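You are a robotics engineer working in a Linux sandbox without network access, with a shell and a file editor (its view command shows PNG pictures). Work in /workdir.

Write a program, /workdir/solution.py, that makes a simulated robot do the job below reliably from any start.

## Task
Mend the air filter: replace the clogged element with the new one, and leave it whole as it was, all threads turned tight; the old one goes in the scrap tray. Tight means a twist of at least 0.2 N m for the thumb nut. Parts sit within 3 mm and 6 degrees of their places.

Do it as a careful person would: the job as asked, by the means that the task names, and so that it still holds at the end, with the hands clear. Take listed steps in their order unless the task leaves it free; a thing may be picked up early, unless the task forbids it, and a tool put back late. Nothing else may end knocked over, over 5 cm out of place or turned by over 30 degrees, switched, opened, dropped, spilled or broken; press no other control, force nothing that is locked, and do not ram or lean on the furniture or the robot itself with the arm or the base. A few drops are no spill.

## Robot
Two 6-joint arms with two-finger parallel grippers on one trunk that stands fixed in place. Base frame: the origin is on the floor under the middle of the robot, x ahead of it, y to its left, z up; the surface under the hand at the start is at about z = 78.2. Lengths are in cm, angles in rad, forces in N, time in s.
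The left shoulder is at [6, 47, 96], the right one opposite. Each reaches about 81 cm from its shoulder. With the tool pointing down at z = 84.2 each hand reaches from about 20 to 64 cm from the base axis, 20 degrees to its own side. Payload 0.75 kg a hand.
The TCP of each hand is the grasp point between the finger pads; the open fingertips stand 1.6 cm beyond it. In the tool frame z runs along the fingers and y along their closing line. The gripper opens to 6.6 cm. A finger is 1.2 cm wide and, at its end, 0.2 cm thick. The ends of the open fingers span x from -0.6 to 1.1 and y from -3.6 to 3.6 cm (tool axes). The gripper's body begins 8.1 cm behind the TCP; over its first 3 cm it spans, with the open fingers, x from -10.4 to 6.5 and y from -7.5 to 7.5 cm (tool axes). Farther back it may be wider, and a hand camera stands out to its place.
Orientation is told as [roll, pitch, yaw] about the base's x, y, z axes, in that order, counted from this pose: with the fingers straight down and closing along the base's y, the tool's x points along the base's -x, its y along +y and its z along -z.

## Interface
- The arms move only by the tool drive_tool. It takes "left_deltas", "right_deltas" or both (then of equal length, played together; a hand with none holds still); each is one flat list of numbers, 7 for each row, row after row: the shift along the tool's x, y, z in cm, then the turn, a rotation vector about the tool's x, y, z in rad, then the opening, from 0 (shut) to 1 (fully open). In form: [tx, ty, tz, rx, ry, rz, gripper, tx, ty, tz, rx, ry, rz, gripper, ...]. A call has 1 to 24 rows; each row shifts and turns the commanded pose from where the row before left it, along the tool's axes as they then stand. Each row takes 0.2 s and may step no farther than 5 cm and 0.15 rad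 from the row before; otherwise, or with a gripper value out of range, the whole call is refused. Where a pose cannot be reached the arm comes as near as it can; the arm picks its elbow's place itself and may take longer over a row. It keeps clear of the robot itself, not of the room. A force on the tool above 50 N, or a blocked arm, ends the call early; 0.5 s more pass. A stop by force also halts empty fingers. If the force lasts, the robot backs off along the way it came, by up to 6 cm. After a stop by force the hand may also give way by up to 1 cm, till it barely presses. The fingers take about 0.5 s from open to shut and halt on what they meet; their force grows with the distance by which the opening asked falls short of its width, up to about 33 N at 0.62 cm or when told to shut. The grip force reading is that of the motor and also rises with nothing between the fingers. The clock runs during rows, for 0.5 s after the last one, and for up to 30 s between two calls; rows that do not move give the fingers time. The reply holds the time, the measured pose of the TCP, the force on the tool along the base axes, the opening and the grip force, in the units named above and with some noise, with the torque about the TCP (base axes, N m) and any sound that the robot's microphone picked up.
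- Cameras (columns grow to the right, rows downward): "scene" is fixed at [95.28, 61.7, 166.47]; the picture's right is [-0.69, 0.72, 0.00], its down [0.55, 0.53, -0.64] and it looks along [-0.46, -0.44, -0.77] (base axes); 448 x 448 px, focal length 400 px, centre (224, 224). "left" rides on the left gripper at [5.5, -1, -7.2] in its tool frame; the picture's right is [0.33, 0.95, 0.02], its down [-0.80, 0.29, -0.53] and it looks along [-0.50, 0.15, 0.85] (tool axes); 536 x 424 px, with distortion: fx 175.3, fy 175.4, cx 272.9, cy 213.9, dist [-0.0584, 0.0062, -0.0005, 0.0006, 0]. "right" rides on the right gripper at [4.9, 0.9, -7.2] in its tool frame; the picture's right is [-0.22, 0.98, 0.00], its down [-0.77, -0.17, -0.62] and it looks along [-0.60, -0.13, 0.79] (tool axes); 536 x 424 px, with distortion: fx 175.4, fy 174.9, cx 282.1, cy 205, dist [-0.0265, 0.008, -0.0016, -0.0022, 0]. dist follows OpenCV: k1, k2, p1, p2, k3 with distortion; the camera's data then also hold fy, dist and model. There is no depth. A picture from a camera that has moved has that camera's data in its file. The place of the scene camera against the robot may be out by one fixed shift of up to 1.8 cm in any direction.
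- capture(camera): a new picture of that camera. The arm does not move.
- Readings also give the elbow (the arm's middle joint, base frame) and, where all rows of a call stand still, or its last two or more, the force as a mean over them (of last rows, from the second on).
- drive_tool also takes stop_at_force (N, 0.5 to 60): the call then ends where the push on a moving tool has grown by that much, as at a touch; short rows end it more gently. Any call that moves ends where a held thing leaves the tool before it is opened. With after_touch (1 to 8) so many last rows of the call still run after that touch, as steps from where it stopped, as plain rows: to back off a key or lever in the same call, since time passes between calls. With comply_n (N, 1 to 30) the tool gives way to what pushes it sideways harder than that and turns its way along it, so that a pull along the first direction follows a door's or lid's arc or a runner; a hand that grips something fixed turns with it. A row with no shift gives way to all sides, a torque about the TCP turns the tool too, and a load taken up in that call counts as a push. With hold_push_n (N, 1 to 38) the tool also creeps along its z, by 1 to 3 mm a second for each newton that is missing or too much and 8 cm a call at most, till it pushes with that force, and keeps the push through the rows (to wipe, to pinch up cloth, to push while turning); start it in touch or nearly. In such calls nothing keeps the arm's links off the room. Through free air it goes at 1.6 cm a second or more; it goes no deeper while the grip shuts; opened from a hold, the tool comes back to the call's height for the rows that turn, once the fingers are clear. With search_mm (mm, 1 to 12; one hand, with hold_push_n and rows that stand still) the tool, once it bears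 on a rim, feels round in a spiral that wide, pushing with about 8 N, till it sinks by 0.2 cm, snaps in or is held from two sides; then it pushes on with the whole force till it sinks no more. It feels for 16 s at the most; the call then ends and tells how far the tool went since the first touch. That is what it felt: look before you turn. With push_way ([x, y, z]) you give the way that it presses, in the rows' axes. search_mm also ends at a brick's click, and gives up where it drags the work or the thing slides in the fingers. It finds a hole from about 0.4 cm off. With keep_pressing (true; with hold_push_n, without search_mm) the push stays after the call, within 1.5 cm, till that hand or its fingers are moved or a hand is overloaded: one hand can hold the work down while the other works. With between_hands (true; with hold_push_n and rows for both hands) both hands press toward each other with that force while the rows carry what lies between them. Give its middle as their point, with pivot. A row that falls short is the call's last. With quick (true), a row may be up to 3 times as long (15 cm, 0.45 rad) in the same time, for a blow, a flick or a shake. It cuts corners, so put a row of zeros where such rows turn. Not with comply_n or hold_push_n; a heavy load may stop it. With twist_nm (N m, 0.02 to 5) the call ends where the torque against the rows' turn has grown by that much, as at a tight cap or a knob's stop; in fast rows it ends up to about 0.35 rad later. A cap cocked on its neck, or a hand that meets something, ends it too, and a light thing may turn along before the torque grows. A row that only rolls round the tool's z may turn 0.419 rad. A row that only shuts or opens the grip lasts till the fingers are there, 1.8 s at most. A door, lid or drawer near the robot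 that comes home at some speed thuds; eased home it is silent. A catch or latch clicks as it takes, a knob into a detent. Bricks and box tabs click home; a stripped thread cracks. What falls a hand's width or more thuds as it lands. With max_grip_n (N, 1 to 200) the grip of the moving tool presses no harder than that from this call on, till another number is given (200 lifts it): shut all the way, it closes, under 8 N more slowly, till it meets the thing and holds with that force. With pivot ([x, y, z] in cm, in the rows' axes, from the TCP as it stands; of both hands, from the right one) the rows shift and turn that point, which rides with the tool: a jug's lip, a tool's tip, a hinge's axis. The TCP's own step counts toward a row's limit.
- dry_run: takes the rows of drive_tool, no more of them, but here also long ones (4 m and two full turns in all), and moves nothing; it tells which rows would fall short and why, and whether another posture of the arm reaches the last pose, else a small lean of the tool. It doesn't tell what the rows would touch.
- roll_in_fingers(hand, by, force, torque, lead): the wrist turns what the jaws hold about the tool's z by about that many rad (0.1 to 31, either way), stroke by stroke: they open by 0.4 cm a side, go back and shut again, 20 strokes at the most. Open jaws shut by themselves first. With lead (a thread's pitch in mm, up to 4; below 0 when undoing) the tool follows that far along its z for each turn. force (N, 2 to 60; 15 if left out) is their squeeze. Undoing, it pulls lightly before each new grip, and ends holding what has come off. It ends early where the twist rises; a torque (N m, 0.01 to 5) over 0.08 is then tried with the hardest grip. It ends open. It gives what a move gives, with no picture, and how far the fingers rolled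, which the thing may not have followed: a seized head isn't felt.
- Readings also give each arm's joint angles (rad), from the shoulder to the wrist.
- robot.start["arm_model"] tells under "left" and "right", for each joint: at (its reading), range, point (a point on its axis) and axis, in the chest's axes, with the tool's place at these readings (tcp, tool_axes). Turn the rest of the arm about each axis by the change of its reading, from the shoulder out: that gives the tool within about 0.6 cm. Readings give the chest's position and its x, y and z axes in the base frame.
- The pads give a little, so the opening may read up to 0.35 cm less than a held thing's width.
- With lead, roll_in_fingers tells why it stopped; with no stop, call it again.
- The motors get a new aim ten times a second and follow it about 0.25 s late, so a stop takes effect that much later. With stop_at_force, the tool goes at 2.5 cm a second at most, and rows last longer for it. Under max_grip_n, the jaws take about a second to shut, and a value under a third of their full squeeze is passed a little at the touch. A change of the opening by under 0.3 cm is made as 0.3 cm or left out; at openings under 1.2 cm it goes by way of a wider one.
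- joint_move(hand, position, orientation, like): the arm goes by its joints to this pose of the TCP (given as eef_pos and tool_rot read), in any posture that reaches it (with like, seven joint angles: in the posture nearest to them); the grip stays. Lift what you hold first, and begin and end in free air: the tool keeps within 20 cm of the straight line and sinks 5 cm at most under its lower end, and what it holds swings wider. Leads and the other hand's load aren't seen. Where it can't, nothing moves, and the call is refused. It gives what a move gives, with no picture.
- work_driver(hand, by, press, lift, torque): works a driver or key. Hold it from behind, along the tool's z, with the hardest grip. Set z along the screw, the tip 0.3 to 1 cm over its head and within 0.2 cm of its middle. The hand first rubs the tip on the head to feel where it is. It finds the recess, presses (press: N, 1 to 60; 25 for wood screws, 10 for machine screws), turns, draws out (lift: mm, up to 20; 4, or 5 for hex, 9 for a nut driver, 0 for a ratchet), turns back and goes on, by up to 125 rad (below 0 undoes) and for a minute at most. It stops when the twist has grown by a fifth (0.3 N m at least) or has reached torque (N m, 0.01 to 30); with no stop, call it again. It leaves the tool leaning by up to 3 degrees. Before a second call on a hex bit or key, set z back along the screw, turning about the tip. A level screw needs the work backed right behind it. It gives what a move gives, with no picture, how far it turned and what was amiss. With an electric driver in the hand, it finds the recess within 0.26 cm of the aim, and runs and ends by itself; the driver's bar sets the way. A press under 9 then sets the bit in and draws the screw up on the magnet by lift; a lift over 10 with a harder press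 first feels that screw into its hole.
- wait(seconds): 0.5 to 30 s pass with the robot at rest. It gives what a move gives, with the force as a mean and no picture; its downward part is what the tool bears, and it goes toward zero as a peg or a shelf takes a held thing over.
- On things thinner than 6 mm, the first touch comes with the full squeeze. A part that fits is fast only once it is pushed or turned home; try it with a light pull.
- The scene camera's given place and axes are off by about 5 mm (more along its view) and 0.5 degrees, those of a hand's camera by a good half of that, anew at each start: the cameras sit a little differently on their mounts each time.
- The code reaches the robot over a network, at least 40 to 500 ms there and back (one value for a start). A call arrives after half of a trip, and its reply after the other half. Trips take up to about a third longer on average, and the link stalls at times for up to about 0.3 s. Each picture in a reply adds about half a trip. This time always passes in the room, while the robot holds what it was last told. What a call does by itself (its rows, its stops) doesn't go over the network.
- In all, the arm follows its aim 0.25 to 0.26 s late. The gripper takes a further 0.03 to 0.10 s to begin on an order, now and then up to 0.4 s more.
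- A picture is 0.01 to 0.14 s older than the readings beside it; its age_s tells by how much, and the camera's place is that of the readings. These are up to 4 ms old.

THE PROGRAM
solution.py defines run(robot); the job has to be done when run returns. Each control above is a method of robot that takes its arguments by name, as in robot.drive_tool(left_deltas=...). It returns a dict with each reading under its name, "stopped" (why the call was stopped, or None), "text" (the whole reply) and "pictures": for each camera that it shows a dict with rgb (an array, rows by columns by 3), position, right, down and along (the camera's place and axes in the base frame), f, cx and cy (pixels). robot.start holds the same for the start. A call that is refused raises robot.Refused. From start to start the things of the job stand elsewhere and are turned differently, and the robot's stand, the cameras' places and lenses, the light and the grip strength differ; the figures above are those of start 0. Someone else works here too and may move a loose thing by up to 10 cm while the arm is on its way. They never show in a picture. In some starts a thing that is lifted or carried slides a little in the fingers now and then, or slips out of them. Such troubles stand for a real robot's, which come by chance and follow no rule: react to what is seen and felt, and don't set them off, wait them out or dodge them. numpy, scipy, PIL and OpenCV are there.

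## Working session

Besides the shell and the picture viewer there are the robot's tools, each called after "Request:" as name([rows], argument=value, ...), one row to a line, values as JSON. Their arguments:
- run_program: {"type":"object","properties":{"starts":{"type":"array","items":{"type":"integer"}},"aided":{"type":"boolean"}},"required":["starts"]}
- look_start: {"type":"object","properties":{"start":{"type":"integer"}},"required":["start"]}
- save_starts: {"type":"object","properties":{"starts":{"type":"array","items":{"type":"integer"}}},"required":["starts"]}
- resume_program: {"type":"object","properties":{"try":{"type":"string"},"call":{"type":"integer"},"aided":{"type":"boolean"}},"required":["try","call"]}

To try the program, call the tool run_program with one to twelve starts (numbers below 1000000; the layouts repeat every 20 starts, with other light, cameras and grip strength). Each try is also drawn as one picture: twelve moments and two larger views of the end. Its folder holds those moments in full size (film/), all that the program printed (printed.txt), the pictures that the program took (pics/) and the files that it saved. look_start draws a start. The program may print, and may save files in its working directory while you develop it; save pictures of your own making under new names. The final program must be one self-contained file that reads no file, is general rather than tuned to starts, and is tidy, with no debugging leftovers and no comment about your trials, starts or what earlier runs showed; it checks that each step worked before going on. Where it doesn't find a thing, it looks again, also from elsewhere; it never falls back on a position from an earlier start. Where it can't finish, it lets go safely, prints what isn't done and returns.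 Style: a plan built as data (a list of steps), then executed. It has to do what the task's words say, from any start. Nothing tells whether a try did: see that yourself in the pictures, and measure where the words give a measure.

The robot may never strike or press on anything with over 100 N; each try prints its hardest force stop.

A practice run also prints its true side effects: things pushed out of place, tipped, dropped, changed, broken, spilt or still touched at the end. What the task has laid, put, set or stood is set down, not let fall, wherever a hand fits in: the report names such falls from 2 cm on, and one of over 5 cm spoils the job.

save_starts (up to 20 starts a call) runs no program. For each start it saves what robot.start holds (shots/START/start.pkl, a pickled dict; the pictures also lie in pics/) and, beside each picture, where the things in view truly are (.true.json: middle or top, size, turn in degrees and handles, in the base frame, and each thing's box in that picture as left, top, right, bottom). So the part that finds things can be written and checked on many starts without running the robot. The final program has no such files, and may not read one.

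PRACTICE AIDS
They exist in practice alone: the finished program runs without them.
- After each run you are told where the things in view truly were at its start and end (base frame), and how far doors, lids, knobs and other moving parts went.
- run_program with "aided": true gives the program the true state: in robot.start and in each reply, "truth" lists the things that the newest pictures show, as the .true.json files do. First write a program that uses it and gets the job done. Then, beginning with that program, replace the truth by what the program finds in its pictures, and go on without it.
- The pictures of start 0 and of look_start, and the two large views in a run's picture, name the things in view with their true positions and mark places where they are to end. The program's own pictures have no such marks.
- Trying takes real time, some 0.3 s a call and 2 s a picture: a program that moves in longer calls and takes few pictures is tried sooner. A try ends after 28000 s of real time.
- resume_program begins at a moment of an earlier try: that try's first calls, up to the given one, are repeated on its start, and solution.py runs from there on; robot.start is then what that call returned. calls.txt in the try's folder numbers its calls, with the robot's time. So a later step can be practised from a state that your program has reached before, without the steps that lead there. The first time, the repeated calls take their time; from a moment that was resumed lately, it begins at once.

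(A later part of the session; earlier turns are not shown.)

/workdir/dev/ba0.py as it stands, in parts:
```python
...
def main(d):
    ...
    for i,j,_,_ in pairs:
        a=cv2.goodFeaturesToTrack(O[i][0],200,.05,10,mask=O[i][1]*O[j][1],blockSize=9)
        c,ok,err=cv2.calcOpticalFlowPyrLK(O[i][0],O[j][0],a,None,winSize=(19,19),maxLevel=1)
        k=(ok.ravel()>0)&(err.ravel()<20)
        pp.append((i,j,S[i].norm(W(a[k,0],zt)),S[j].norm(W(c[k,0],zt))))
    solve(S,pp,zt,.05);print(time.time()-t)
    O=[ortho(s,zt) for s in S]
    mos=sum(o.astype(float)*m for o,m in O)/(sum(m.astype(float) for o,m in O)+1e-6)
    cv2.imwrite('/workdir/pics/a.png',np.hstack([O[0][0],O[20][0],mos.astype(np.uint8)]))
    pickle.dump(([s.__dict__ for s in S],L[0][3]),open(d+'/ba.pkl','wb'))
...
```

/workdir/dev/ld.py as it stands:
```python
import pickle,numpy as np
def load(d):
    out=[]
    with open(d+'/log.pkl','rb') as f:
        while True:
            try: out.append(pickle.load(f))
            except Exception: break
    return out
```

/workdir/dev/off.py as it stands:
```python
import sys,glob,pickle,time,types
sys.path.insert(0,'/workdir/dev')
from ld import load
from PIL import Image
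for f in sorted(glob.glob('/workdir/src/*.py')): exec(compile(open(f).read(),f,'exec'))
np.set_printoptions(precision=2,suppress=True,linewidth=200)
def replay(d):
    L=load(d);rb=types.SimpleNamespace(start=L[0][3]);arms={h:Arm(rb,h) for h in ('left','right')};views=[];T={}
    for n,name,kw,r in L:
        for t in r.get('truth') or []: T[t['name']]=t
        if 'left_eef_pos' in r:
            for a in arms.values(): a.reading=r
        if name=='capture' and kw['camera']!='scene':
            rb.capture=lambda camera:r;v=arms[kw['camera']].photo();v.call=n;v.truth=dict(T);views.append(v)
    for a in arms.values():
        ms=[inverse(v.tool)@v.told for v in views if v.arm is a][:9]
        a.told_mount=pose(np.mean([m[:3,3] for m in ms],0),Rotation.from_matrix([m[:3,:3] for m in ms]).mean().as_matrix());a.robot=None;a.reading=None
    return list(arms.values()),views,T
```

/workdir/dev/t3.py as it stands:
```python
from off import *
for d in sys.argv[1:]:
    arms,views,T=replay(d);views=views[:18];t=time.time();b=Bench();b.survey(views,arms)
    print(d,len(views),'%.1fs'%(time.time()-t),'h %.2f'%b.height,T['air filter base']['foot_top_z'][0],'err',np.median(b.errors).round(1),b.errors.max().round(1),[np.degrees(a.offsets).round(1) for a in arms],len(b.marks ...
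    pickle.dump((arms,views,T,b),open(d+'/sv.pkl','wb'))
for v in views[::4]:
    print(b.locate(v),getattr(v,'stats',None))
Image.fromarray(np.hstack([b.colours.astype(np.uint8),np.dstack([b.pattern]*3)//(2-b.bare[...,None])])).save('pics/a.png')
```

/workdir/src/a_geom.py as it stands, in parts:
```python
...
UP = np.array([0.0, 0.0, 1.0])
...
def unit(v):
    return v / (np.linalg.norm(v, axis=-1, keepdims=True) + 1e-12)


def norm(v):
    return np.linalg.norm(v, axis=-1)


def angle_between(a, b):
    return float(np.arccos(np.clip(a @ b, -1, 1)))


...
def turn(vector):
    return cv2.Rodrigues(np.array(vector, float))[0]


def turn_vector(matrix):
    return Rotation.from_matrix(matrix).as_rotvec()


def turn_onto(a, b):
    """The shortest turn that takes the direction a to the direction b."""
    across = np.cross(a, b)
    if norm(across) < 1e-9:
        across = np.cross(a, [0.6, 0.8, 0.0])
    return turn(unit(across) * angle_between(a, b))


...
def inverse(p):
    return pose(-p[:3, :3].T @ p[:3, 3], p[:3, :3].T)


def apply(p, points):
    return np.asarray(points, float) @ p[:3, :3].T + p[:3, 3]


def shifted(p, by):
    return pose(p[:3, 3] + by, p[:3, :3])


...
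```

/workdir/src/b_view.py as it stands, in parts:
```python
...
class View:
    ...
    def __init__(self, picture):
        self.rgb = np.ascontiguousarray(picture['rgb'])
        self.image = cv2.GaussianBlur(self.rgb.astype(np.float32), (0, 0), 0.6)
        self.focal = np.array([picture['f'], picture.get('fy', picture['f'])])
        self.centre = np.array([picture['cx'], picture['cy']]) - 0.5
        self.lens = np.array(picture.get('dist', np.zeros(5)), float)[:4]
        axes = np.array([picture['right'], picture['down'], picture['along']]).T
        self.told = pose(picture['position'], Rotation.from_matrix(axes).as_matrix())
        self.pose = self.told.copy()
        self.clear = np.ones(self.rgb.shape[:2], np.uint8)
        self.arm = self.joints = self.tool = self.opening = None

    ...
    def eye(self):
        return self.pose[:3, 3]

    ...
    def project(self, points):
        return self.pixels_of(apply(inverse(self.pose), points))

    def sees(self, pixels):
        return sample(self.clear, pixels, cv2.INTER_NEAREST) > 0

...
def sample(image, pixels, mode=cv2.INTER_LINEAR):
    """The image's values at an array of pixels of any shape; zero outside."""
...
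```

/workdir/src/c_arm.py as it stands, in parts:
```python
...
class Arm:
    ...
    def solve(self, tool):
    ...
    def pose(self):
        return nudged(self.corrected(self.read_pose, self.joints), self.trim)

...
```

Request:
run_program(starts=[20,21,22,23,24,25,26,27,28,29], aided=true)

```text
start 20: the program ran to its end; ended at 58 s after 62 calls; force stops 0; side effects: none; picture: runs/007_start20/film.png
truly, at the start (base frame, cm): air filter base middle [46.9, -10.9, 84.3], turned -80.0 degrees; new element middle [37.6, 13.9, 81.6], turned -164.0 degrees; element retainer middle [46.9, -10.9, 87.9], turned -80.0 degrees; filter bowl middle [46.9, -10.9, 85.6], turned -80.0 degrees; thumb nut middle [46.9, -10.9, 89.9], turned -80.0 degrees; clogged element middle [46.9, -10.9, 84.6], turned -80.0 degrees; scrap top [41.7, -28.1, 78.6], turned -126.0 degrees; spares board middle [35.7, 16.1, 78.7], turned -92.0 degrees; scrap tray middle [41.7, -28.1, 79.6], turned -126.0 degrees; used cotton swab middle [65.0, 12.5, 78.4], turned -84.0 degrees; air hose middle [68.2, 2.3, 79.1]; air filter leaflet middle [38.7, 49.0, 91.4], turned -94.0 degrees
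truly, at the end (base frame, cm): air filter base middle [46.9, -10.9, 84.3], turned -80.0 degrees; new element middle [37.6, 13.9, 81.6], turned -164.0 degrees; element retainer middle [46.9, -10.9, 87.9], turned -80.0 degrees; filter bowl middle [46.9, -10.9, 85.6], turned -80.0 degrees; thumb nut middle [46.9, -10.9, 89.9], turned -80.0 degrees; clogged element middle [46.9, -10.9, 84.6], turned -80.0 degrees; scrap top [41.7, -28.1, 78.6], turned -126.0 degrees; spares board middle [35.7, 16.1, 78.7], turned -92.0 degrees; scrap tray middle [41.7, -28.1, 79.6], turned -126.0 degrees; air filter leaflet middle [38.7, 49.0, 91.4], turned -94.0 degrees
truly, parts that move: airbrush needle stop turns from 0 (shut) to 360 (open) degrees: 0 at the start, 0 to 0 on the way, 0 at the end; airbrush air button slides from 0 (shut) to 2 (open) mm: -0 at the start, -0 to -0 on the way, -0 at the end; airbrush paint lever turns from 0 (shut) to 22 (open) degrees: -0 at the start, -0 to -0 on the way, -0 at the end

start 21: the program ran to its end; ended at 57 s after 62 calls; force stops 0; side effects: none; picture: runs/007_start21/film.png
truly, at the start (base frame, cm): air filter base middle [39.5, -9.3, 84.4], turned -46.0 degrees; new element middle [46.9, 15.7, 81.8], turned -92.0 degrees; element retainer middle [39.5, -9.3, 87.9], turned -46.0 degrees; filter bowl middle [39.5, -9.3, 85.6], turned -46.0 degrees; thumb nut middle [39.5, -9.3, 89.9], turned -110.0 degrees; clogged element middle [39.5, -9.3, 84.6], turned -46.0 degrees; scrap top [41.0, -37.0, 78.8], turned -74.0 degrees; scrap tray middle [41.0, -37.0, 80.0], turned -74.0 degrees; spares board middle [46.7, 13.0, 78.8], turned -145.0 degrees; airbrush needle stop middle [57.7, -41.8, 78.9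], turned to 0.0 degrees (shut 0.0, open 360.0); airbrush middle [56.3, -48.2, 79.2], turned -91.0 degrees; nozzle cap middle [70.4, -47.7, 92.4], turned -97.0 degrees; detail brush middle [63.8, -50.3, 78.6], turned 163.0 degrees; round squeeze bottle middle [70.4, -47.7, 84.8], turned -97.0 degrees
truly, at the end (base frame, cm): air filter base middle [39.5, -9.3, 84.4], turned -46.0 degrees; new element middle [46.9, 15.7, 81.8], turned -92.0 degrees; element retainer middle [39.5, -9.3, 87.9], turned -46.0 degrees; filter bowl middle [39.5, -9.3, 85.6], turned -46.0 degrees; thumb nut middle [39.5, -9.3, 89.9], turned -110.0 degrees; clogged element middle [39.5, -9.3, 84.6], turned -46.0 degrees; scrap top [41.0, -37.0, 78.8], turned -74.0 degrees; scrap tray middle [41.0, -37.0, 80.0], turned -74.0 degrees; spares board middle [46.7, 13.0, 78.8], turned -145.0 degrees; air filter leaflet middle [46.9, 45.3, 92.6], turned -94.0 degrees
truly, parts that move: airbrush needle stop turns from 0 (shut) to 360 (open) degrees: 0 at the start, 0 to 0 on the way, 0 at the end; airbrush air button slides from 0 (shut) to 2 (open) mm: -0 at the start, -0 to -0 on the way, -0 at the end

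start 22: the program ran to its end; ended at 59 s after 62 calls; force stops 0; side effects: none; picture: runs/007_start22/film.png
truly, at the start (base frame, cm): air filter base middle [42.3, 2.9, 83.7], turned -104.0 degrees; new element middle [41.7, 21.7, 81.0], turned -153.0 degrees; element retainer middle [42.3, 2.9, 87.3], turned -104.0 degrees; filter bowl middle [42.3, 2.9, 85.0], turned -104.0 degrees; clogged element middle [42.3, 2.9, 84.0], turned -104.0 degrees; scrap top [44.9, -18.4, 77.9], turned -98.0 degrees; spares board middle [40.1, 19.7, 78.0], turned -89.0 degrees; scrap tray middle [44.9, -18.4, 79.0], turned -98.0 degrees; used cotton swab middle [62.8, 17.1, 77.7], turned -84.0 degrees; air filter leaflet middle [41.4, 50.5, 91.0], turned -81.0 degrees; airbrush needle stop middle [60.7, -32.1, 78.1], turned to 0.0 degrees (shut 0.0, open 360.0); air hose middle [66.9, 7.0, 78.4]
truly, at the end (base frame, cm): air filter base middle [42.3, 2.9, 83.7], turned -104.0 degrees; new element middle [41.7, 21.7, 81.0], turned -153.0 degrees; element retainer middle [42.3, 2.9, 87.3], turned -104.0 degrees; filter bowl middle [42.3, 2.9, 85.0], turned -104.0 degrees; thumb nut middle [42.3, 2.9, 89.4], turned -104.0 degrees; clogged element middle [42.3, 2.9, 84.0], turned -104.0 degrees; scrap top [44.9, -18.4, 77.9], turned -98.0 degrees; spares board middle [40.1, 19.7, 78.0], turned -89.0 degrees; scrap tray middle [44.9, -18.4, 79.0], turned -98.0 degrees; air filter leaflet middle [41.4, 50.5, 91.0], turned -81.0 degrees
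truly, parts that move: airbrush needle stop turns from 0 (shut) to 360 (open) degrees: 0 at the start, 0 to 0 on the way, 0 at the end; airbrush air button slides from 0 (shut) to 2 (open) mm: -0 at the start, -0 to -0 on the way, -0 at the end

start 23: the program ran to its end; ended at 60 s after 62 calls; force stops 0; side effects: none; picture: runs/007_start23/film.png
truly, at the start (base frame, cm): air filter base middle [37.9, 10.4, 84.7], turned -27.0 degrees; new element middle [39.0, 32.8, 82.0], turned 95.0 degrees; element retainer middle [37.9, 10.4, 88.2], turned -27.0 degrees; filter bowl middle [37.9, 10.4, 86.0], turned -27.0 degrees; thumb nut middle [37.9, 10.4, 90.2], turned -27.0 degrees; clogged element middle [37.9, 10.4, 84.9], turned -27.0 degrees; scrap top [41.9, -10.1, 79.1], turned -99.0 degrees; scrap tray middle [41.9, -10.1, 80.2], turned -99.0 degrees; spares board middle [35.5, 31.7, 79.1], turned -75.0 degrees; airbrush needle stop middle [65.3, -18.0, 79.2], turned to 0.0 degrees (shut 0.0, open 360.0); airbrush middle [65.3, -24.5, 79.5], turned -78.0 degrees
truly, at the end (base frame, cm): air filter base middle [37.9, 10.4, 84.7], turned -27.0 degrees; new element middle [39.0, 32.8, 82.0], turned 95.0 degrees; element retainer middle [37.9, 10.4, 88.2], turned -27.0 degrees; filter bowl middle [37.9, 10.4, 86.0], turned -27.0 degrees; thumb nut middle [37.9, 10.4, 90.2], turned -27.0 degrees; clogged element middle [37.9, 10.4, 84.9], turned -27.0 degrees; scrap top [41.9, -10.1, 79.1], turned -99.0 degrees; spares board middle [35.5, 31.7, 79.1], turned -75.0 degrees; scrap tray middle [41.9, -10.1, 80.2], turned -99.0 degrees
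truly, parts that move: airbrush needle stop turns from 0 (shut) to 360 (open) degrees: 0 at the start, 0 to 0 on the way, 0 at the end

start 24: the program ran to its end; ended at 81 s after 62 calls; force stops 0; side effects: none; picture: runs/007_start24/film.png
truly, at the start (base frame, cm): air filter base middle [43.6, 1.6, 84.3], turned -127.0 degrees; new element middle [37.8, 23.5, 81.5], turned -38.0 degrees; element retainer middle [43.6, 1.6, 87.8], turned -127.0 degrees; filter bowl middle [43.6, 1.6, 85.6], turned -127.0 degrees; thumb nut middle [43.6, 1.6, 89.8], turned -127.0 degrees; clogged element middle [43.6, 1.6, 84.5], turned -127.0 degrees; scrap top [52.0, -17.4, 78.6], turned -101.0 degrees; spares board middle [42.5, 24.0, 78.6], turned -43.0 degrees; scrap tray middle [52.0, -17.4, 79.7], turned -101.0 degrees
truly, at the end (base frame, cm): air filter base middle [43.6, 1.6, 84.3], turned -127.0 degrees; new element middle [37.8, 23.5, 81.5], turned -38.0 degrees; element retainer middle [43.6, 1.6, 87.8], turned -127.0 degrees; filter bowl middle [43.6, 1.6, 85.6], turned -127.0 degrees; thumb nut middle [43.6, 1.6, 89.8], turned -127.0 degrees; clogged element middle [43.6, 1.6, 84.5], turned -127.0 degrees; scrap top [52.0, -17.4, 78.6], turned -101.0 degrees; spares board middle [42.5, 24.0, 78.6], turned -43.0 degrees; scrap tray middle [52.0, -17.4, 79.7], turned -101.0 degrees; air filter leaflet middle [42.8, 56.3, 92.1], turned -81.0 degrees
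truly, parts that move: airbrush needle stop turns from 0 (shut) to 360 (open) degrees: 0 at the start, 0 to 0 on the way, 0 at the end; airbrush air button slides from 0 (shut) to 2 (open) mm: -0 at the start, -0 to -0 on the way, -0 at the end

start 25: the program ran to its end; ended at 80 s after 62 calls; force stops 0; side effects: none; picture: runs/007_start25/film.png
truly, at the start (base frame, cm): air filter base middle [34.3, 11.6, 84.6], turned -112.0 degrees; new element middle [42.0, 24.1, 81.9], turned 45.0 degrees; element retainer middle [34.3, 11.6, 88.1], turned -112.0 degrees; filter bowl middle [34.3, 11.6, 85.9], turned -112.0 degrees; thumb nut middle [34.3, 11.6, 90.2], turned -86.0 degrees; clogged element middle [34.3, 11.6, 84.8], turned -112.0 degrees; scrap top [41.4, -13.0, 79.0], turned -83.0 degrees; scrap tray middle [41.4, -13.0, 80.2], turned -83.0 degrees; spares board middle [39.6, 26.9, 79.1], turned -98.0 degrees; air filter leaflet middle [42.5, 57.6, 92.2], turned -102.0 degrees; used cotton swab middle [62.2, 21.5, 78.8], turned -89.0 degrees; airbrush needle stop middle [56.0, -27.4, 79.2], turned to 0.0 degrees (shut 0.0, open 360.0); mixing cup middle [62.0, 44.0, 80.6], turned -70.0 degrees
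truly, at the end (base frame, cm): air filter base middle [34.3, 11.6, 84.6], turned -112.0 degrees; new element middle [42.0, 24.1, 81.9], turned 45.0 degrees; element retainer middle [34.3, 11.6, 88.1], turned -112.0 degrees; filter bowl middle [34.3, 11.6, 85.9], turned -112.0 degrees; thumb nut middle [34.3, 11.6, 90.2], turned -86.0 degrees; clogged element middle [34.3, 11.6, 84.8], turned -112.0 degrees; scrap top [41.4, -13.0, 79.0], turned -83.0 degrees; spares board middle [39.6, 26.9, 79.1], turned -98.0 degrees; scrap tray middle [41.4, -13.0, 80.2], turned -83.0 degrees; airbrush needle stop middle [56.0, -27.4, 79.2], turned to 0.0 degrees (shut 0.0, open 360.0); airbrush middle [55.0, -33.8, 79.5], turned -87.0 degrees; used cotton swab middle [62.2, 21.5, 78.8], turned -89.0 degrees; air filter leaflet middle [42.5, 57.6, 92.2], turned -102.0 degrees
truly, parts that move: airbrush needle stop turns from 0 (shut) to 360 (open) degrees: 0 at the start, 0 to 0 on the way, 0 at the end; airbrush air button slides from 0 (shut) to 2 (open) mm: -0 at the start, -0 to -0 on the way, -0 at the end; airbrush paint lever turns from 0 (shut) to 22 (open) degrees: -0 at the start, -0 to -0 on the way, -0 at the end

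start 26: the program ran to its end; ended at 64 s after 62 calls; force stops 0; side effects: none; picture: runs/007_start26/film.png
truly, at the start (base frame, cm): air filter base middle [46.5, 6.6, 84.5], turned -63.0 degrees; new element middle [48.4, 24.0, 81.8], turned -82.0 degrees; element retainer middle [46.5, 6.6, 88.1], turned -63.0 degrees; filter bowl middle [46.5, 6.6, 85.8], turned -63.0 degrees; thumb nut middle [46.5, 6.6, 90.2], turned -63.0 degrees; clogged element middle [46.5, 6.6, 84.8], turned -63.0 degrees; scrap top [49.2, -16.4, 78.7], turned -77.0 degrees; scrap tray middle [49.2, -16.4, 79.7], turned -77.0 degrees; spares board middle [48.4, 22.9, 78.8], turned -86.0 degrees
truly, at the end (base frame, cm): air filter base middle [46.5, 6.6, 84.5], turned -63.0 degrees; new element middle [48.4, 24.0, 81.8], turned -82.0 degrees; element retainer middle [46.5, 6.6, 88.1], turned -63.0 degrees; filter bowl middle [46.5, 6.6, 85.8], turned -63.0 degrees; thumb nut middle [46.5, 6.6, 90.2], turned -63.0 degrees; clogged element middle [46.5, 6.6, 84.8], turned -63.0 degrees; scrap top [49.2, -16.4, 78.7], turned -77.0 degrees; spares board middle [48.4, 22.9, 78.8], turned -86.0 degrees; scrap tray middle [49.2, -16.4, 79.7], turned -77.0 degrees; air filter leaflet middle [41.3, 58.1, 92.4], turned -79.0 degrees
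truly, parts that move: airbrush needle stop turns from 0 (shut) to 360 (open) degrees: 0 at the start, 0 to 0 on the way, 0 at the end

start 27: the program ran to its end; ended at 64 s after 62 calls; force stops 0; side effects: none; picture: runs/007_start27/film.png
truly, at the start (base frame, cm): air filter base middle [47.9, 5.2, 83.4], turned -78.0 degrees; new element middle [58.1, 25.4, 80.6], turned -155.0 degrees; element retainer middle [47.9, 5.2, 87.1], turned -78.0 degrees; filter bowl middle [47.9, 5.2, 84.8], turned -78.0 degrees; thumb nut middle [47.9, 5.2, 89.4], turned 27.0 degrees; clogged element middle [47.9, 5.2, 83.7], turned -78.0 degrees; scrap top [48.3, -22.5, 77.5], turned -100.0 degrees; scrap tray middle [48.3, -22.5, 78.6], turned -100.0 degrees; spares board middle [59.9, 27.2, 77.6], turned -103.0 degrees
truly, at the end (base frame, cm): air filter base middle [47.9, 5.2, 83.4], turned -78.0 degrees; new element middle [58.1, 25.4, 80.6], turned -155.0 degrees; element retainer middle [47.9, 5.2, 87.1], turned -78.0 degrees; filter bowl middle [47.9, 5.2, 84.8], turned -78.0 degrees; thumb nut middle [47.9, 5.2, 89.4], turned 27.0 degrees; clogged element middle [47.9, 5.2, 83.7], turned -78.0 degrees; scrap top [48.3, -22.5, 77.5], turned -100.0 degrees; scrap tray middle [48.3, -22.5, 78.6], turned -100.0 degrees; spares board middle [59.9, 27.2, 77.6], turned -103.0 degrees
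truly, parts that move: airbrush needle stop turns from 0 (shut) to 360 (open) degrees: 0 at the start, 0 to 0 on the way, 0 at the end; airbrush air button slides from 0 (shut) to 2 (open) mm: -0 at the start, -0 to -0 on the way, -0 at the end

start 28: the program ran to its end; ended at 60 s after 62 calls; force stops 0; side effects: none; picture: runs/007_start28/film.png
truly, at the start (base frame, cm): air filter base middle [47.1, 6.1, 84.1], turned -116.0 degrees; new element middle [45.5, 25.2, 81.4], turned -108.0 degrees; element retainer middle [47.1, 6.1, 87.7], turned -116.0 degrees; filter bowl middle [47.1, 6.1, 85.5], turned -116.0 degrees; thumb nut middle [47.1, 6.1, 90.0], turned 160.0 degrees; clogged element middle [47.1, 6.1, 84.4], turned -116.0 degrees; scrap top [40.0, -15.1, 78.3], turned -65.0 degrees; spares board middle [45.9, 24.6, 78.4], turned -96.0 degrees; scrap tray middle [40.0, -15.1, 79.4], turned -65.0 degrees; used cotton swab middle [63.1, 17.1, 78.2], turned -89.0 degrees; air filter leaflet middle [40.9, 56.3, 92.2], turned -92.0 degrees; air hose middle [64.9, 7.6, 78.8]
truly, at the end (base frame, cm): air filter base middle [47.1, 6.1, 84.1], turned -116.0 degrees; new element middle [45.5, 25.2, 81.4], turned -108.0 degrees; element retainer middle [47.1, 6.1, 87.7], turned -116.0 degrees; filter bowl middle [47.1, 6.1, 85.5], turned -116.0 degrees; thumb nut middle [47.1, 6.1, 90.0], turned 160.0 degrees; clogged element middle [47.1, 6.1, 84.4], turned -116.0 degrees; scrap top [40.0, -15.1, 78.3], turned -65.0 degrees; spares board middle [45.9, 24.6, 78.4], turned -96.0 degrees; scrap tray middle [40.0, -15.1, 79.4], turned -65.0 degrees; airbrush needle stop middle [57.1, -31.8, 78.5], turned to 0.0 degrees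 (shut 0.0, open 360.0); air filter leaflet middle [40.9, 56.3, 92.2], turned -92.0 degrees; airbrush middle [56.1, -38.2, 78.8], turned -86.0 degrees; used cotton swab middle [63.1, 17.1, 78.2], turned -89.0 degrees
truly, parts that move: airbrush needle stop turns from 0 (shut) to 360 (open) degrees: 0 at the start, 0 to 0 on the way, 0 at the end; airbrush air button slides from 0 (shut) to 2 (open) mm: -0 at the start, -0 to -0 on the way, -0 at the end

start 29: the program ran to its end; ended at 65 s after 62 calls; force stops 0; side effects: none; picture: runs/007_start29/film.png
truly, at the start (base frame, cm): air filter base middle [49.6, -11.7, 84.9], turned -117.0 degrees; new element middle [43.9, 13.2, 82.1], turned -108.0 degrees; element retainer middle [49.6, -11.7, 88.4], turned -117.0 degrees; filter bowl middle [49.6, -11.7, 86.2], turned -117.0 degrees; thumb nut middle [49.6, -11.7, 90.6], turned -177.0 degrees; clogged element middle [49.6, -11.7, 85.1], turned -117.0 degrees; scrap top [46.0, -32.7, 79.1], turned -89.0 degrees; spares board middle [43.3, 15.3, 79.2], turned -115.0 degrees; scrap tray middle [46.0, -32.7, 80.2], turned -89.0 degrees; used cotton swab middle [67.1, 12.2, 78.9], turned -86.0 degrees; air hose middle [69.3, 2.2, 79.6]; air filter leaflet middle [44.0, 46.7, 92.7], turned -85.0 degrees
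truly, at the end (base frame, cm): air filter base middle [49.6, -11.7, 84.9], turned -117.0 degrees; new element middle [43.9, 13.2, 82.1], turned -108.0 degrees; element retainer middle [49.6, -11.7, 88.4], turned -117.0 degrees; filter bowl middle [49.6, -11.7, 86.2], turned -117.0 degrees; thumb nut middle [49.6, -11.7, 90.6], turned -177.0 degrees; clogged element middle [49.6, -11.7, 85.1], turned -117.0 degrees; scrap top [46.0, -32.7, 79.1], turned -89.0 degrees; spares board middle [43.3, 15.3, 79.2], turned -115.0 degrees; scrap tray middle [46.0, -32.7, 80.2], turned -89.0 degrees; air filter leaflet middle [44.0, 46.7, 92.7], turned -85.0 degrees
truly, parts that move: airbrush needle stop turns from 0 (shut) to 360 (open) degrees: 0 at the start, 0 to 0 on the way, 0 at the end; airbrush paint lever turns from 0 (shut) to 22 (open) degrees: -0 at the start, -0 to -0 on the way, -0 at the end; airbrush air button slides from 0 (shut) to 2 (open) mm: -0 at the start, -0 to -0 on the way, -0 at the end
```

```bash
cd /workdir && cat > src/e_parts.py <<'EOF'
# ---------------------------------------------------------------- round parts

class Part:
    """A part made of drums (radius, bottom, top) on one axis, with a bore through it.

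    Sizes are those of the full-size filter, times the scale found in the pictures.
    The pose has its origin in the middle of the underside and its z along the axis.
    """

    def __init__(self, name, drums, bore, glassy=False):
        self.name, self.shape, self.bore, self.glassy = name, np.array(drums, float), bore, glassy
        self.scale = 0.965
        self.pose = None

    @property
    def drums(self):
        return self.shape * self.scale

    @property
    def height(self):
        return self.drums[:, 2].max()

    @property
    def radius(self):
        return self.drums[:, 0].max()

    @property
    def middle(self):
        return apply(self.pose, [0, 0, self.height / 2])

    @property
    def tilt(self):
        return angle_between(self.pose[:3, 2], UP)

    def hides(self, points, eye, at, grown=0.0):
        """Which of these points the part, in pose `at`, hides from the eye."""
        start = apply(inverse(at), points)
        way = apply(inverse(at), eye) - start
        rise = np.where(abs(way[..., 2]) < 1e-6, 1e-6, way[..., 2])
        nearest = -(start[..., :2] * way[..., :2]).sum(-1) / ((way[..., :2] ** 2).sum(-1) + 1e-9)
        hidden = np.zeros(start.shape[:-1], bool)
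        for radius, bottom, top in self.drums + [grown, -grown, grown]:
            a, b = (bottom - start[..., 2]) / rise, (top - start[..., 2]) / rise
            enter, leave = np.maximum(np.minimum(a, b), 0), np.minimum(np.maximum(a, b), 1)
            passing = start[..., :2] + np.clip(nearest, enter, leave)[..., None] * way[..., :2]
            hidden |= (enter < leave) & (norm(passing) < radius)
        return hidden

    def outline(self, at, eye, spacing=0.2):
        """Points and tangents, in the part's own axes, of the edges that the eye can see."""
        local_eye = apply(inverse(at), eye)
        rings = [(radius, z) for radius, bottom, top in self.drums for z in (bottom, top)]
        if self.bore:
            rings += [(self.bore * self.scale, z) for z in (0, self.height)]
        points, tangents = [], []
        for radius, z in rings:
            a = np.linspace(0, 2 * np.pi, max(12, int(2 * np.pi * radius / spacing)), endpoint=False)
            points.append(np.c_[radius * np.cos(a), radius * np.sin(a), np.full_like(a, z)])
            tangents.append(np.c_[-np.sin(a), np.cos(a), np.zeros_like(a)])
        for (radius, bottom, top), side in itertools.product(self.drums, (1, -1)):
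            if norm(local_eye[:2]) > 1.1 * radius:
                a = np.arctan2(local_eye[1], local_eye[0]) + side * np.arccos(radius / norm(local_eye[:2]))
                z = np.arange(bottom + spacing / 2, top - spacing / 4, spacing)
                points.append(np.c_[np.tile([radius * np.cos(a), radius * np.sin(a)], (len(z), 1)), z])
                tangents.append(np.tile(UP, (len(z), 1)))
        points, tangents = np.vstack(points), np.vstack(tangents)
        seen = ~self.hides(points, local_eye, np.eye(4), -0.02)
        return points[seen], tangents[seen]

    def edges(self, view, at, others=(), spacing=0.2):
        """The outline's points in the part's axes, their pixels and their normals there."""
        local, tangents = self.outline(at, view.eye, spacing)
        points = apply(at, local)
        pixels = view.project(points)
        along = unit(view.project(apply(at, local + 0.02 * tangents)) - pixels)
        seen = view.sees(pixels)
        for other in others:
            seen &= ~other.hides(points, view.eye, other.pose, -0.03)
        return local[seen], pixels[seen], (along[:, ::-1] * [1, -1])[seen]


def edge_field(view):
    """Per pixel, the doubled direction of the colour gradient, of length up to one."""
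    if view.field is None:
        dx, dy = (cv2.Sobel(view.image, cv2.CV_32F, *order) / 8 for order in ((1, 0), (0, 1)))
        xx, xy, yy = (dx * dx).sum(2), (dx * dy).sum(2), (dy * dy).sum(2)
        faint = (3 + 0.04 * view.image.mean(2)) ** 2
        view.field = np.dstack([xx - yy, 2 * xy]) * (view.clear / (xx + yy + faint))[..., None]
    return view.field


def outline_scores(part, at, views, shifts, others=(), spacing=0.35):
    """How well the part's outline, moved by each of the shifts, lies on edges: 0 to 1."""
    total, count = np.zeros(len(shifts)), 10
    for view in views:
        local, _, normals = part.edges(view, at, others, spacing)
        if len(local):
            doubled = np.c_[normals[:, 0] ** 2 - normals[:, 1] ** 2, 2 * normals[:, 0] * normals[:, 1]]
            field = sample(edge_field(view), view.project(apply(at, local) + shifts[:, None]))
            total += (field * doubled).sum((1, 2))
            count += len(local)
    return total / count


def outline_score(part, at, views, others=()):
    return float(outline_scores(part, at, views, np.zeros((1, 3)), others, 0.2)[0])


def box_of_shifts(reach, step):
    axes = [step * np.arange(-round(r / step), round(r / step) + 1) for r in reach]
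    return np.stack(np.meshgrid(*axes), -1).reshape(-1, 3)


def best_shift(part, at, views, shifts, others=()):
    scores = outline_scores(part, at, views, shifts, others)
    return shifted(at, shifts[scores.argmax()])


def nearest_edges(view, pixels, normals, reach):
    """For each pixel, how far along its normal the likeliest edge lies, and its weight."""
    steps = np.arange(-reach - 1, reach + 1.01, 0.25)
    lines = pixels[:, None] + steps[None, :, None] * normals[:, None]
    aside = (normals[:, ::-1] * [1, -1])[:, None]
    profile = sum(sample(view.image, lines + k * aside) for k in (-1, 0, 1)) / 3
    strength = norm(profile[:, 6:] - profile[:, :-6]) / 1.5
    steps, inner = steps[4:-4], strength[:, 1:-1]
    peaks = (inner >= strength[:, :-2]) & (inner > strength[:, 2:]) & view.sees(lines[:, 4:-4])
    merit = peaks * np.sqrt(inner) * np.exp(-0.7 * (steps / reach) ** 2)
    best, rows = merit.argmax(1), np.arange(len(pixels))
    found = (inner * peaks)[rows, best]
    return steps[best], found ** 2 / (found ** 2 + 6 ** 2)


def fit_part(part, guess, views, spread, others=(), start=None, axes=np.eye(3), reaches=(3, 2, 1.5, 1.5)):
    """The pose near the guess that puts the part's outline on the pictures' edges.

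    `spread` tells how far off the guess may be: shift and turn along `axes`, then size.
    Returns the pose and the factor by which the part seems larger than thought.
    """
    spread = np.array(spread, float)
    middle = np.array([0, 0, part.height / 2])

    def posed(x):
        values = x * spread
        turned = turn(axes @ values[3:6]) @ guess[:3, :3]
        return pose(apply(guess, middle) + axes @ values[:3] - turned @ middle, turned), 1 + values[6]

    x = np.zeros(7)
    if start is not None:
        x[:3] = (apply(start, middle) - apply(guess, middle)) @ axes / spread[:3]
        x[3:6] = turn_vector(turn_onto(guess[:3, 2], start[:3, 2])) @ axes / spread[3:6]
    for reach in reaches:
        at, size = posed(x)
        found = []
        for view in views:
            local, _, normals = part.edges(view, at, others)
            if len(local) > 5:
                pixels = view.project(apply(at, local * size))
                offsets, weights = nearest_edges(view, pixels, normals, reach)
                found.append((view, local, pixels + offsets[:, None] * normals, normals, weights))
        if not found:
            break

        def misses(x):
            at, size = posed(x)
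            return np.concatenate([((view.project(apply(at, local * size)) - target) * normals).sum(1)
                                   for view, local, target, normals, _ in found])

        trust = np.concatenate([item[4] for item in found])
        slopes = np.array([(misses(x + 1e-3 * unit_step) - misses(x)) / 1e-3 for unit_step in np.eye(7)]).T
        for _ in range(4):
            miss = misses(x)
            weighted = slopes.T * trust / (1 + (miss / (0.35 * reach)) ** 2)
            x = x - np.linalg.solve(weighted @ slopes + np.eye(7), weighted @ miss + x)
    return posed(x)


EOF
sed -i 's/self.arm = self.joints = self.tool = self.opening = None/self.arm = self.joints = self.tool = self.opening = self.field = None/' src/b_view.py
cat >> dev/off.py <<'EOF'
def overlay(v,items,centre,half=45,z=4,gamma=.8):
    c=np.round(v.project(centre)).astype(int);M=np.array([[z,0,-(c[0]-half)*z+(z-1)/2],[0,z,-(c[1]-half)*z+(z-1)/2]],float);n=int(2*half*z)
    im=cv2.warpAffine((255*(v.rgb/255.)**gamma).astype(np.uint8),M,(n,n),flags=cv2.INTER_CUBIC)
    for k,(part,at,*o) in enumerate(items):
        for u in part.edges(v,at,*o)[1]:
            q=np.round(M@np.r_[u,1]).astype(int);im[max(0,q[1]):max(0,q[1]+2),max(0,q[0]):max(0,q[0]+2)]=[(0,255,0),(255,0,255),(0,255,255),(255,0,0)][k%4]
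    return im
def sheet(ims,cols,out='/workdir/pics/a.png'):
    h=max(i.shape[0] for i in ims);w=max(i.shape[1] for i in ims);S=np.zeros((h*((len(ims)+cols-1)//cols),w*cols,3),np.uint8)
    for k,i in enumerate(ims): S[h*(k//cols):h*(k//cols)+i.shape[0],w*(k%cols):w*(k%cols)+i.shape[1]]=i
    Image.fromarray(S).save(out)
EOF
python3 dev/t3.py runs/006_start17 runs/007_start2? | cut -c1-260 | head -11
cat > dev/t4.py <<'EOF'
from off import *
ims=[];maps=[]
for d in sys.argv[1:]:
    arms,views,T,b=pickle.load(open(d+'/sv.pkl','rb'));t=time.time()
    maps.append(cv2.resize((b.colours*(0.6+0.4*b.bare[...,None])).astype(np.uint8),None,fx=.6,fy=.6,interpolation=cv2.INTER_AREA))
    s=(T['air filter base']['size'][0]+T['air filter base']['size'][1]+T['air filter base']['size'][2]+T['filter bowl']['size'][2])/(13+10+12.7+7.4)
    o=[d[-7:],'s %.3f'%s,'dz %.2f'%(b.height-T['air filter base']['foot_top_z'][0])]
    for P in (Part('thumb nut',[(.75,0,.55),(1.48,.55,1.5)],.4),Part('new element',[(1.9,0,.3),(1.8,.3,4.9),(1.9,4.9,5.2)],.8)):
        P.scale=s;g=pose(np.array(T[P.name]['centre'])-[0,0,P.height/2])
        st=best_shift(P,g,views,box_of_shifts((.6,.6,.45),.15))
        at,sz=fit_part(P,g,views,[1,1,1,.1,.1,.001,.03],start=st)
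        o+=['|',at[:3,3]-g[:3,3],np.degrees(at[:2,2]).round(1),'%.3f'%sz,'%.2f'%outline_score(P,at,views)]
        vs=sorted(views,key=lambda v:-len(P.edges(v,at)[0]));ims.append(overlay(vs[0],[(P,at)],apply(at,[0,0,P.height/2]),35,3))
    print(*o,'%.1fs'%(time.time()-t))
sheet(ims,8);sheet(maps,6,'pics/b.png')
EOF
python3 dev/t4.py runs/006_start17 runs/007_start2?
```

```text
runs/006_start17 18 8.4s h 78.70 78.5 err 2.7 6.5 [array([-0.3, -0.2,  1. ,  1.3, -0.7, -1. ]), array([-1.4, -0.3,  0.1,  4.8,  2.4,  0.7])] 1252 {'centre': [42.9, 46.7, 91.1], 'size': [39.8, 18.2, 25.1], 'yaw': -91.0}
runs/007_start20 18 8.1s h 78.21 78.2 err 1.4 3.8 [array([-0.1,  0.1, -0.2,  1.4,  1.6, -0.7]), array([ 0.4,  0.5, -0.4, -0.1, -0.3,  0. ])] 1408 {'centre': [38.7, 49.0, 91.4], 'size': [41.6, 19.1, 26.3], 'yaw': -94.0}
runs/007_start21 18 8.2s h 78.35 78.4 err 1.3 3.5 [array([-0.5, -0. , -0.4,  2. ,  0.8,  1.1]), array([-0. ,  0.2, -0.2,  0.6, -0.1, -2.7])] 1136 {'centre': [46.9, 45.3, 92.6], 'size': [45.0, 20.6, 28.4], 'yaw': -94.0}
runs/007_start22 18 7.9s h 77.51 77.5 err 1.8 5.0 [array([ 0.2, -0.1, -0.6, -1.5, -0.9, -2.1]), array([ 0.3, -0.4,  1. , -2.1, -1.5,  2. ])] 1210 {'centre': [41.4, 50.5, 91.0], 'size': [42.7, 19.6, 26.9], 'yaw': -81.0}
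runs/007_start23 18 7.7s h 78.74 78.7 err 1.9 7.2 [array([-0.6, -0.3,  1. ,  3.9,  2.5,  1.1]), array([ 0.5,  0.2,  0.2, -0.4, -0.3,  2.1])] 1338 {'centre': None, 'size': None, 'yaw': None}
runs/007_start24 18 8.0s h 78.20 78.2 err 1.4 2.9 [array([ 1.3, -0.1, -0.8, -4.3,  1.9, -0.2]), array([-0.4, -0.3, -0.2,  1.9, -0.3, -2.5])] 1324 {'centre': [42.8, 56.3, 92.1], 'size': [43.9, 20.1, 27.7], 'yaw': -81.0}
runs/007_start25 18 8.0s h 78.51 78.6 err 1.4 4.5 [array([ 0.6,  0.1, -0.6, -1.8,  0.6,  0. ]), array([ 1.5, -0.3,  0.1, -3.9, -2.5,  2.2])] 1445 {'centre': [42.5, 57.6, 92.2], 'size': [42.9, 19.7, 27.1], 'yaw': -102.0}
runs/007_start26 18 8.3s h 78.29 78.3 err 1.4 3.0 [array([ 0.1, -0.2,  0.3,  0.5,  1.4,  2.4]), array([ 0.4,  0.2, -0. , -1. , -0.1, -3.2])] 1138 {'centre': [41.3, 58.1, 92.4], 'size': [44.6, 20.4, 28.1], 'yaw': -79.0}
runs/007_start27 18 7.8s h 77.18 77.1 err 1.2 2.1 [array([ 0.2, -0.3,  0. , -0.7, -0.1, -0.7]), array([-0. ,  0. , -0.3, -0. ,  0.1,  1.6])] 1415 {'centre': None, 'size': None, 'yaw': None}
runs/007_start28 18 7.9s h 77.87 78.0 err 1.5 3.9 [array([-0.6, -0.2, -0.2,  1.1, -1.7, -2.2]), array([-0.2,  0.3, -0.5,  0.3, -0.2, -2.5])] 1463 {'centre': [40.9, 56.3, 92.2], 'size': [45.1, 20.7, 28.5], 'yaw': -92.0}
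runs/007_start29 18 7.6s h 78.77 78.7 err 1.5 3.0 [array([-0. ,  0.2, -0.5,  0.2,  0.4, -2.4]), array([ 0.3, -0. ,  0.3, -0.8, -0.8, -1.5])] 1230 {'centre': [44.0, 46.7, 92.7], 'size': [44.1, 20.2, 27.9], 'yaw': -85.0}
start17 s 0.995 dz 0.20 | [0.1  0.49 0.19] [-1.5 -0.2] 0.981 0.77 | [ 0.31 -0.05  0.56] [0.9 5.9] 0.962 0.36 0.5s
start20 s 0.961 dz 0.01 | [ 0.13 -0.15 -0.02] [-2.  -0.3] 0.986 0.72 | [-0.07 -0.15 -0.14] [ 0.3 -0.2] 1.006 0.78 0.6s
start21 s 0.944 dz -0.05 | [-0.06  0.09 -0.01] [-1.5 -0.2] 0.986 0.75 | [-0.13  0.13 -0.1 ] [-0.  -0.3] 0.996 0.73 0.5s
start22 s 0.977 dz 0.01 | [ 0.11 -0.1  -0.05] [-2.  -0.2] 0.974 0.73 | [ 0.16 -0.14 -0.06] [-0.3 -0.3] 0.993 0.65 0.4s
start23 s 0.949 dz 0.04 | [-0.31 -0.11  0.07] [-1.3 -1.4] 0.988 0.80 | [-0.49 -0.15 -0.01] [0.8 1. ] 1.010 0.77 0.3s
start24 s 0.956 dz -0.00 | [ 0.17 -0.32 -0.03] [-1.3 -0.4] 0.983 0.74 | [ 0.19 -0.16  0.03] [-1.8 -2.2] 0.990 0.71 0.4s
start25 s 0.942 dz -0.09 | [ 0.13 -0.39 -0.16] [-0.  -0.8] 0.984 0.74 | [ 0.17 -0.31  0.04] [-1.4 -1.4] 0.973 0.72 0.4s
start26 s 0.984 dz -0.01 | [-0.13 -0.15  0.03] [-1.8 -1. ] 0.985 0.67 | [-0.23 -0.21 -0.09] [0.6 0.8] 1.004 0.68 0.5s
start27 s 0.995 dz 0.08 | [ 0.03 -0.07  0.  ] [-1.5 -0.6] 0.985 0.73 | [ 0.09 -0.12 -0.12] [0.2 0.5] 1.016 0.70 0.5s
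start28 s 0.970 dz -0.13 | [ 0.2   0.19 -0.13] [-1.7 -0.9] 0.986 0.70 | [ 0.22  0.17 -0.25] [0.1 0.6] 1.007 0.70 0.5s
start29 s 0.961 dz 0.07 | [ 0.06 -0.16 -0.03] [-1.5  0.2] 0.989 0.74 | [ 0.   -0.15 -0.15] [0.3 0.5] 1.011 0.83 0.5s
```

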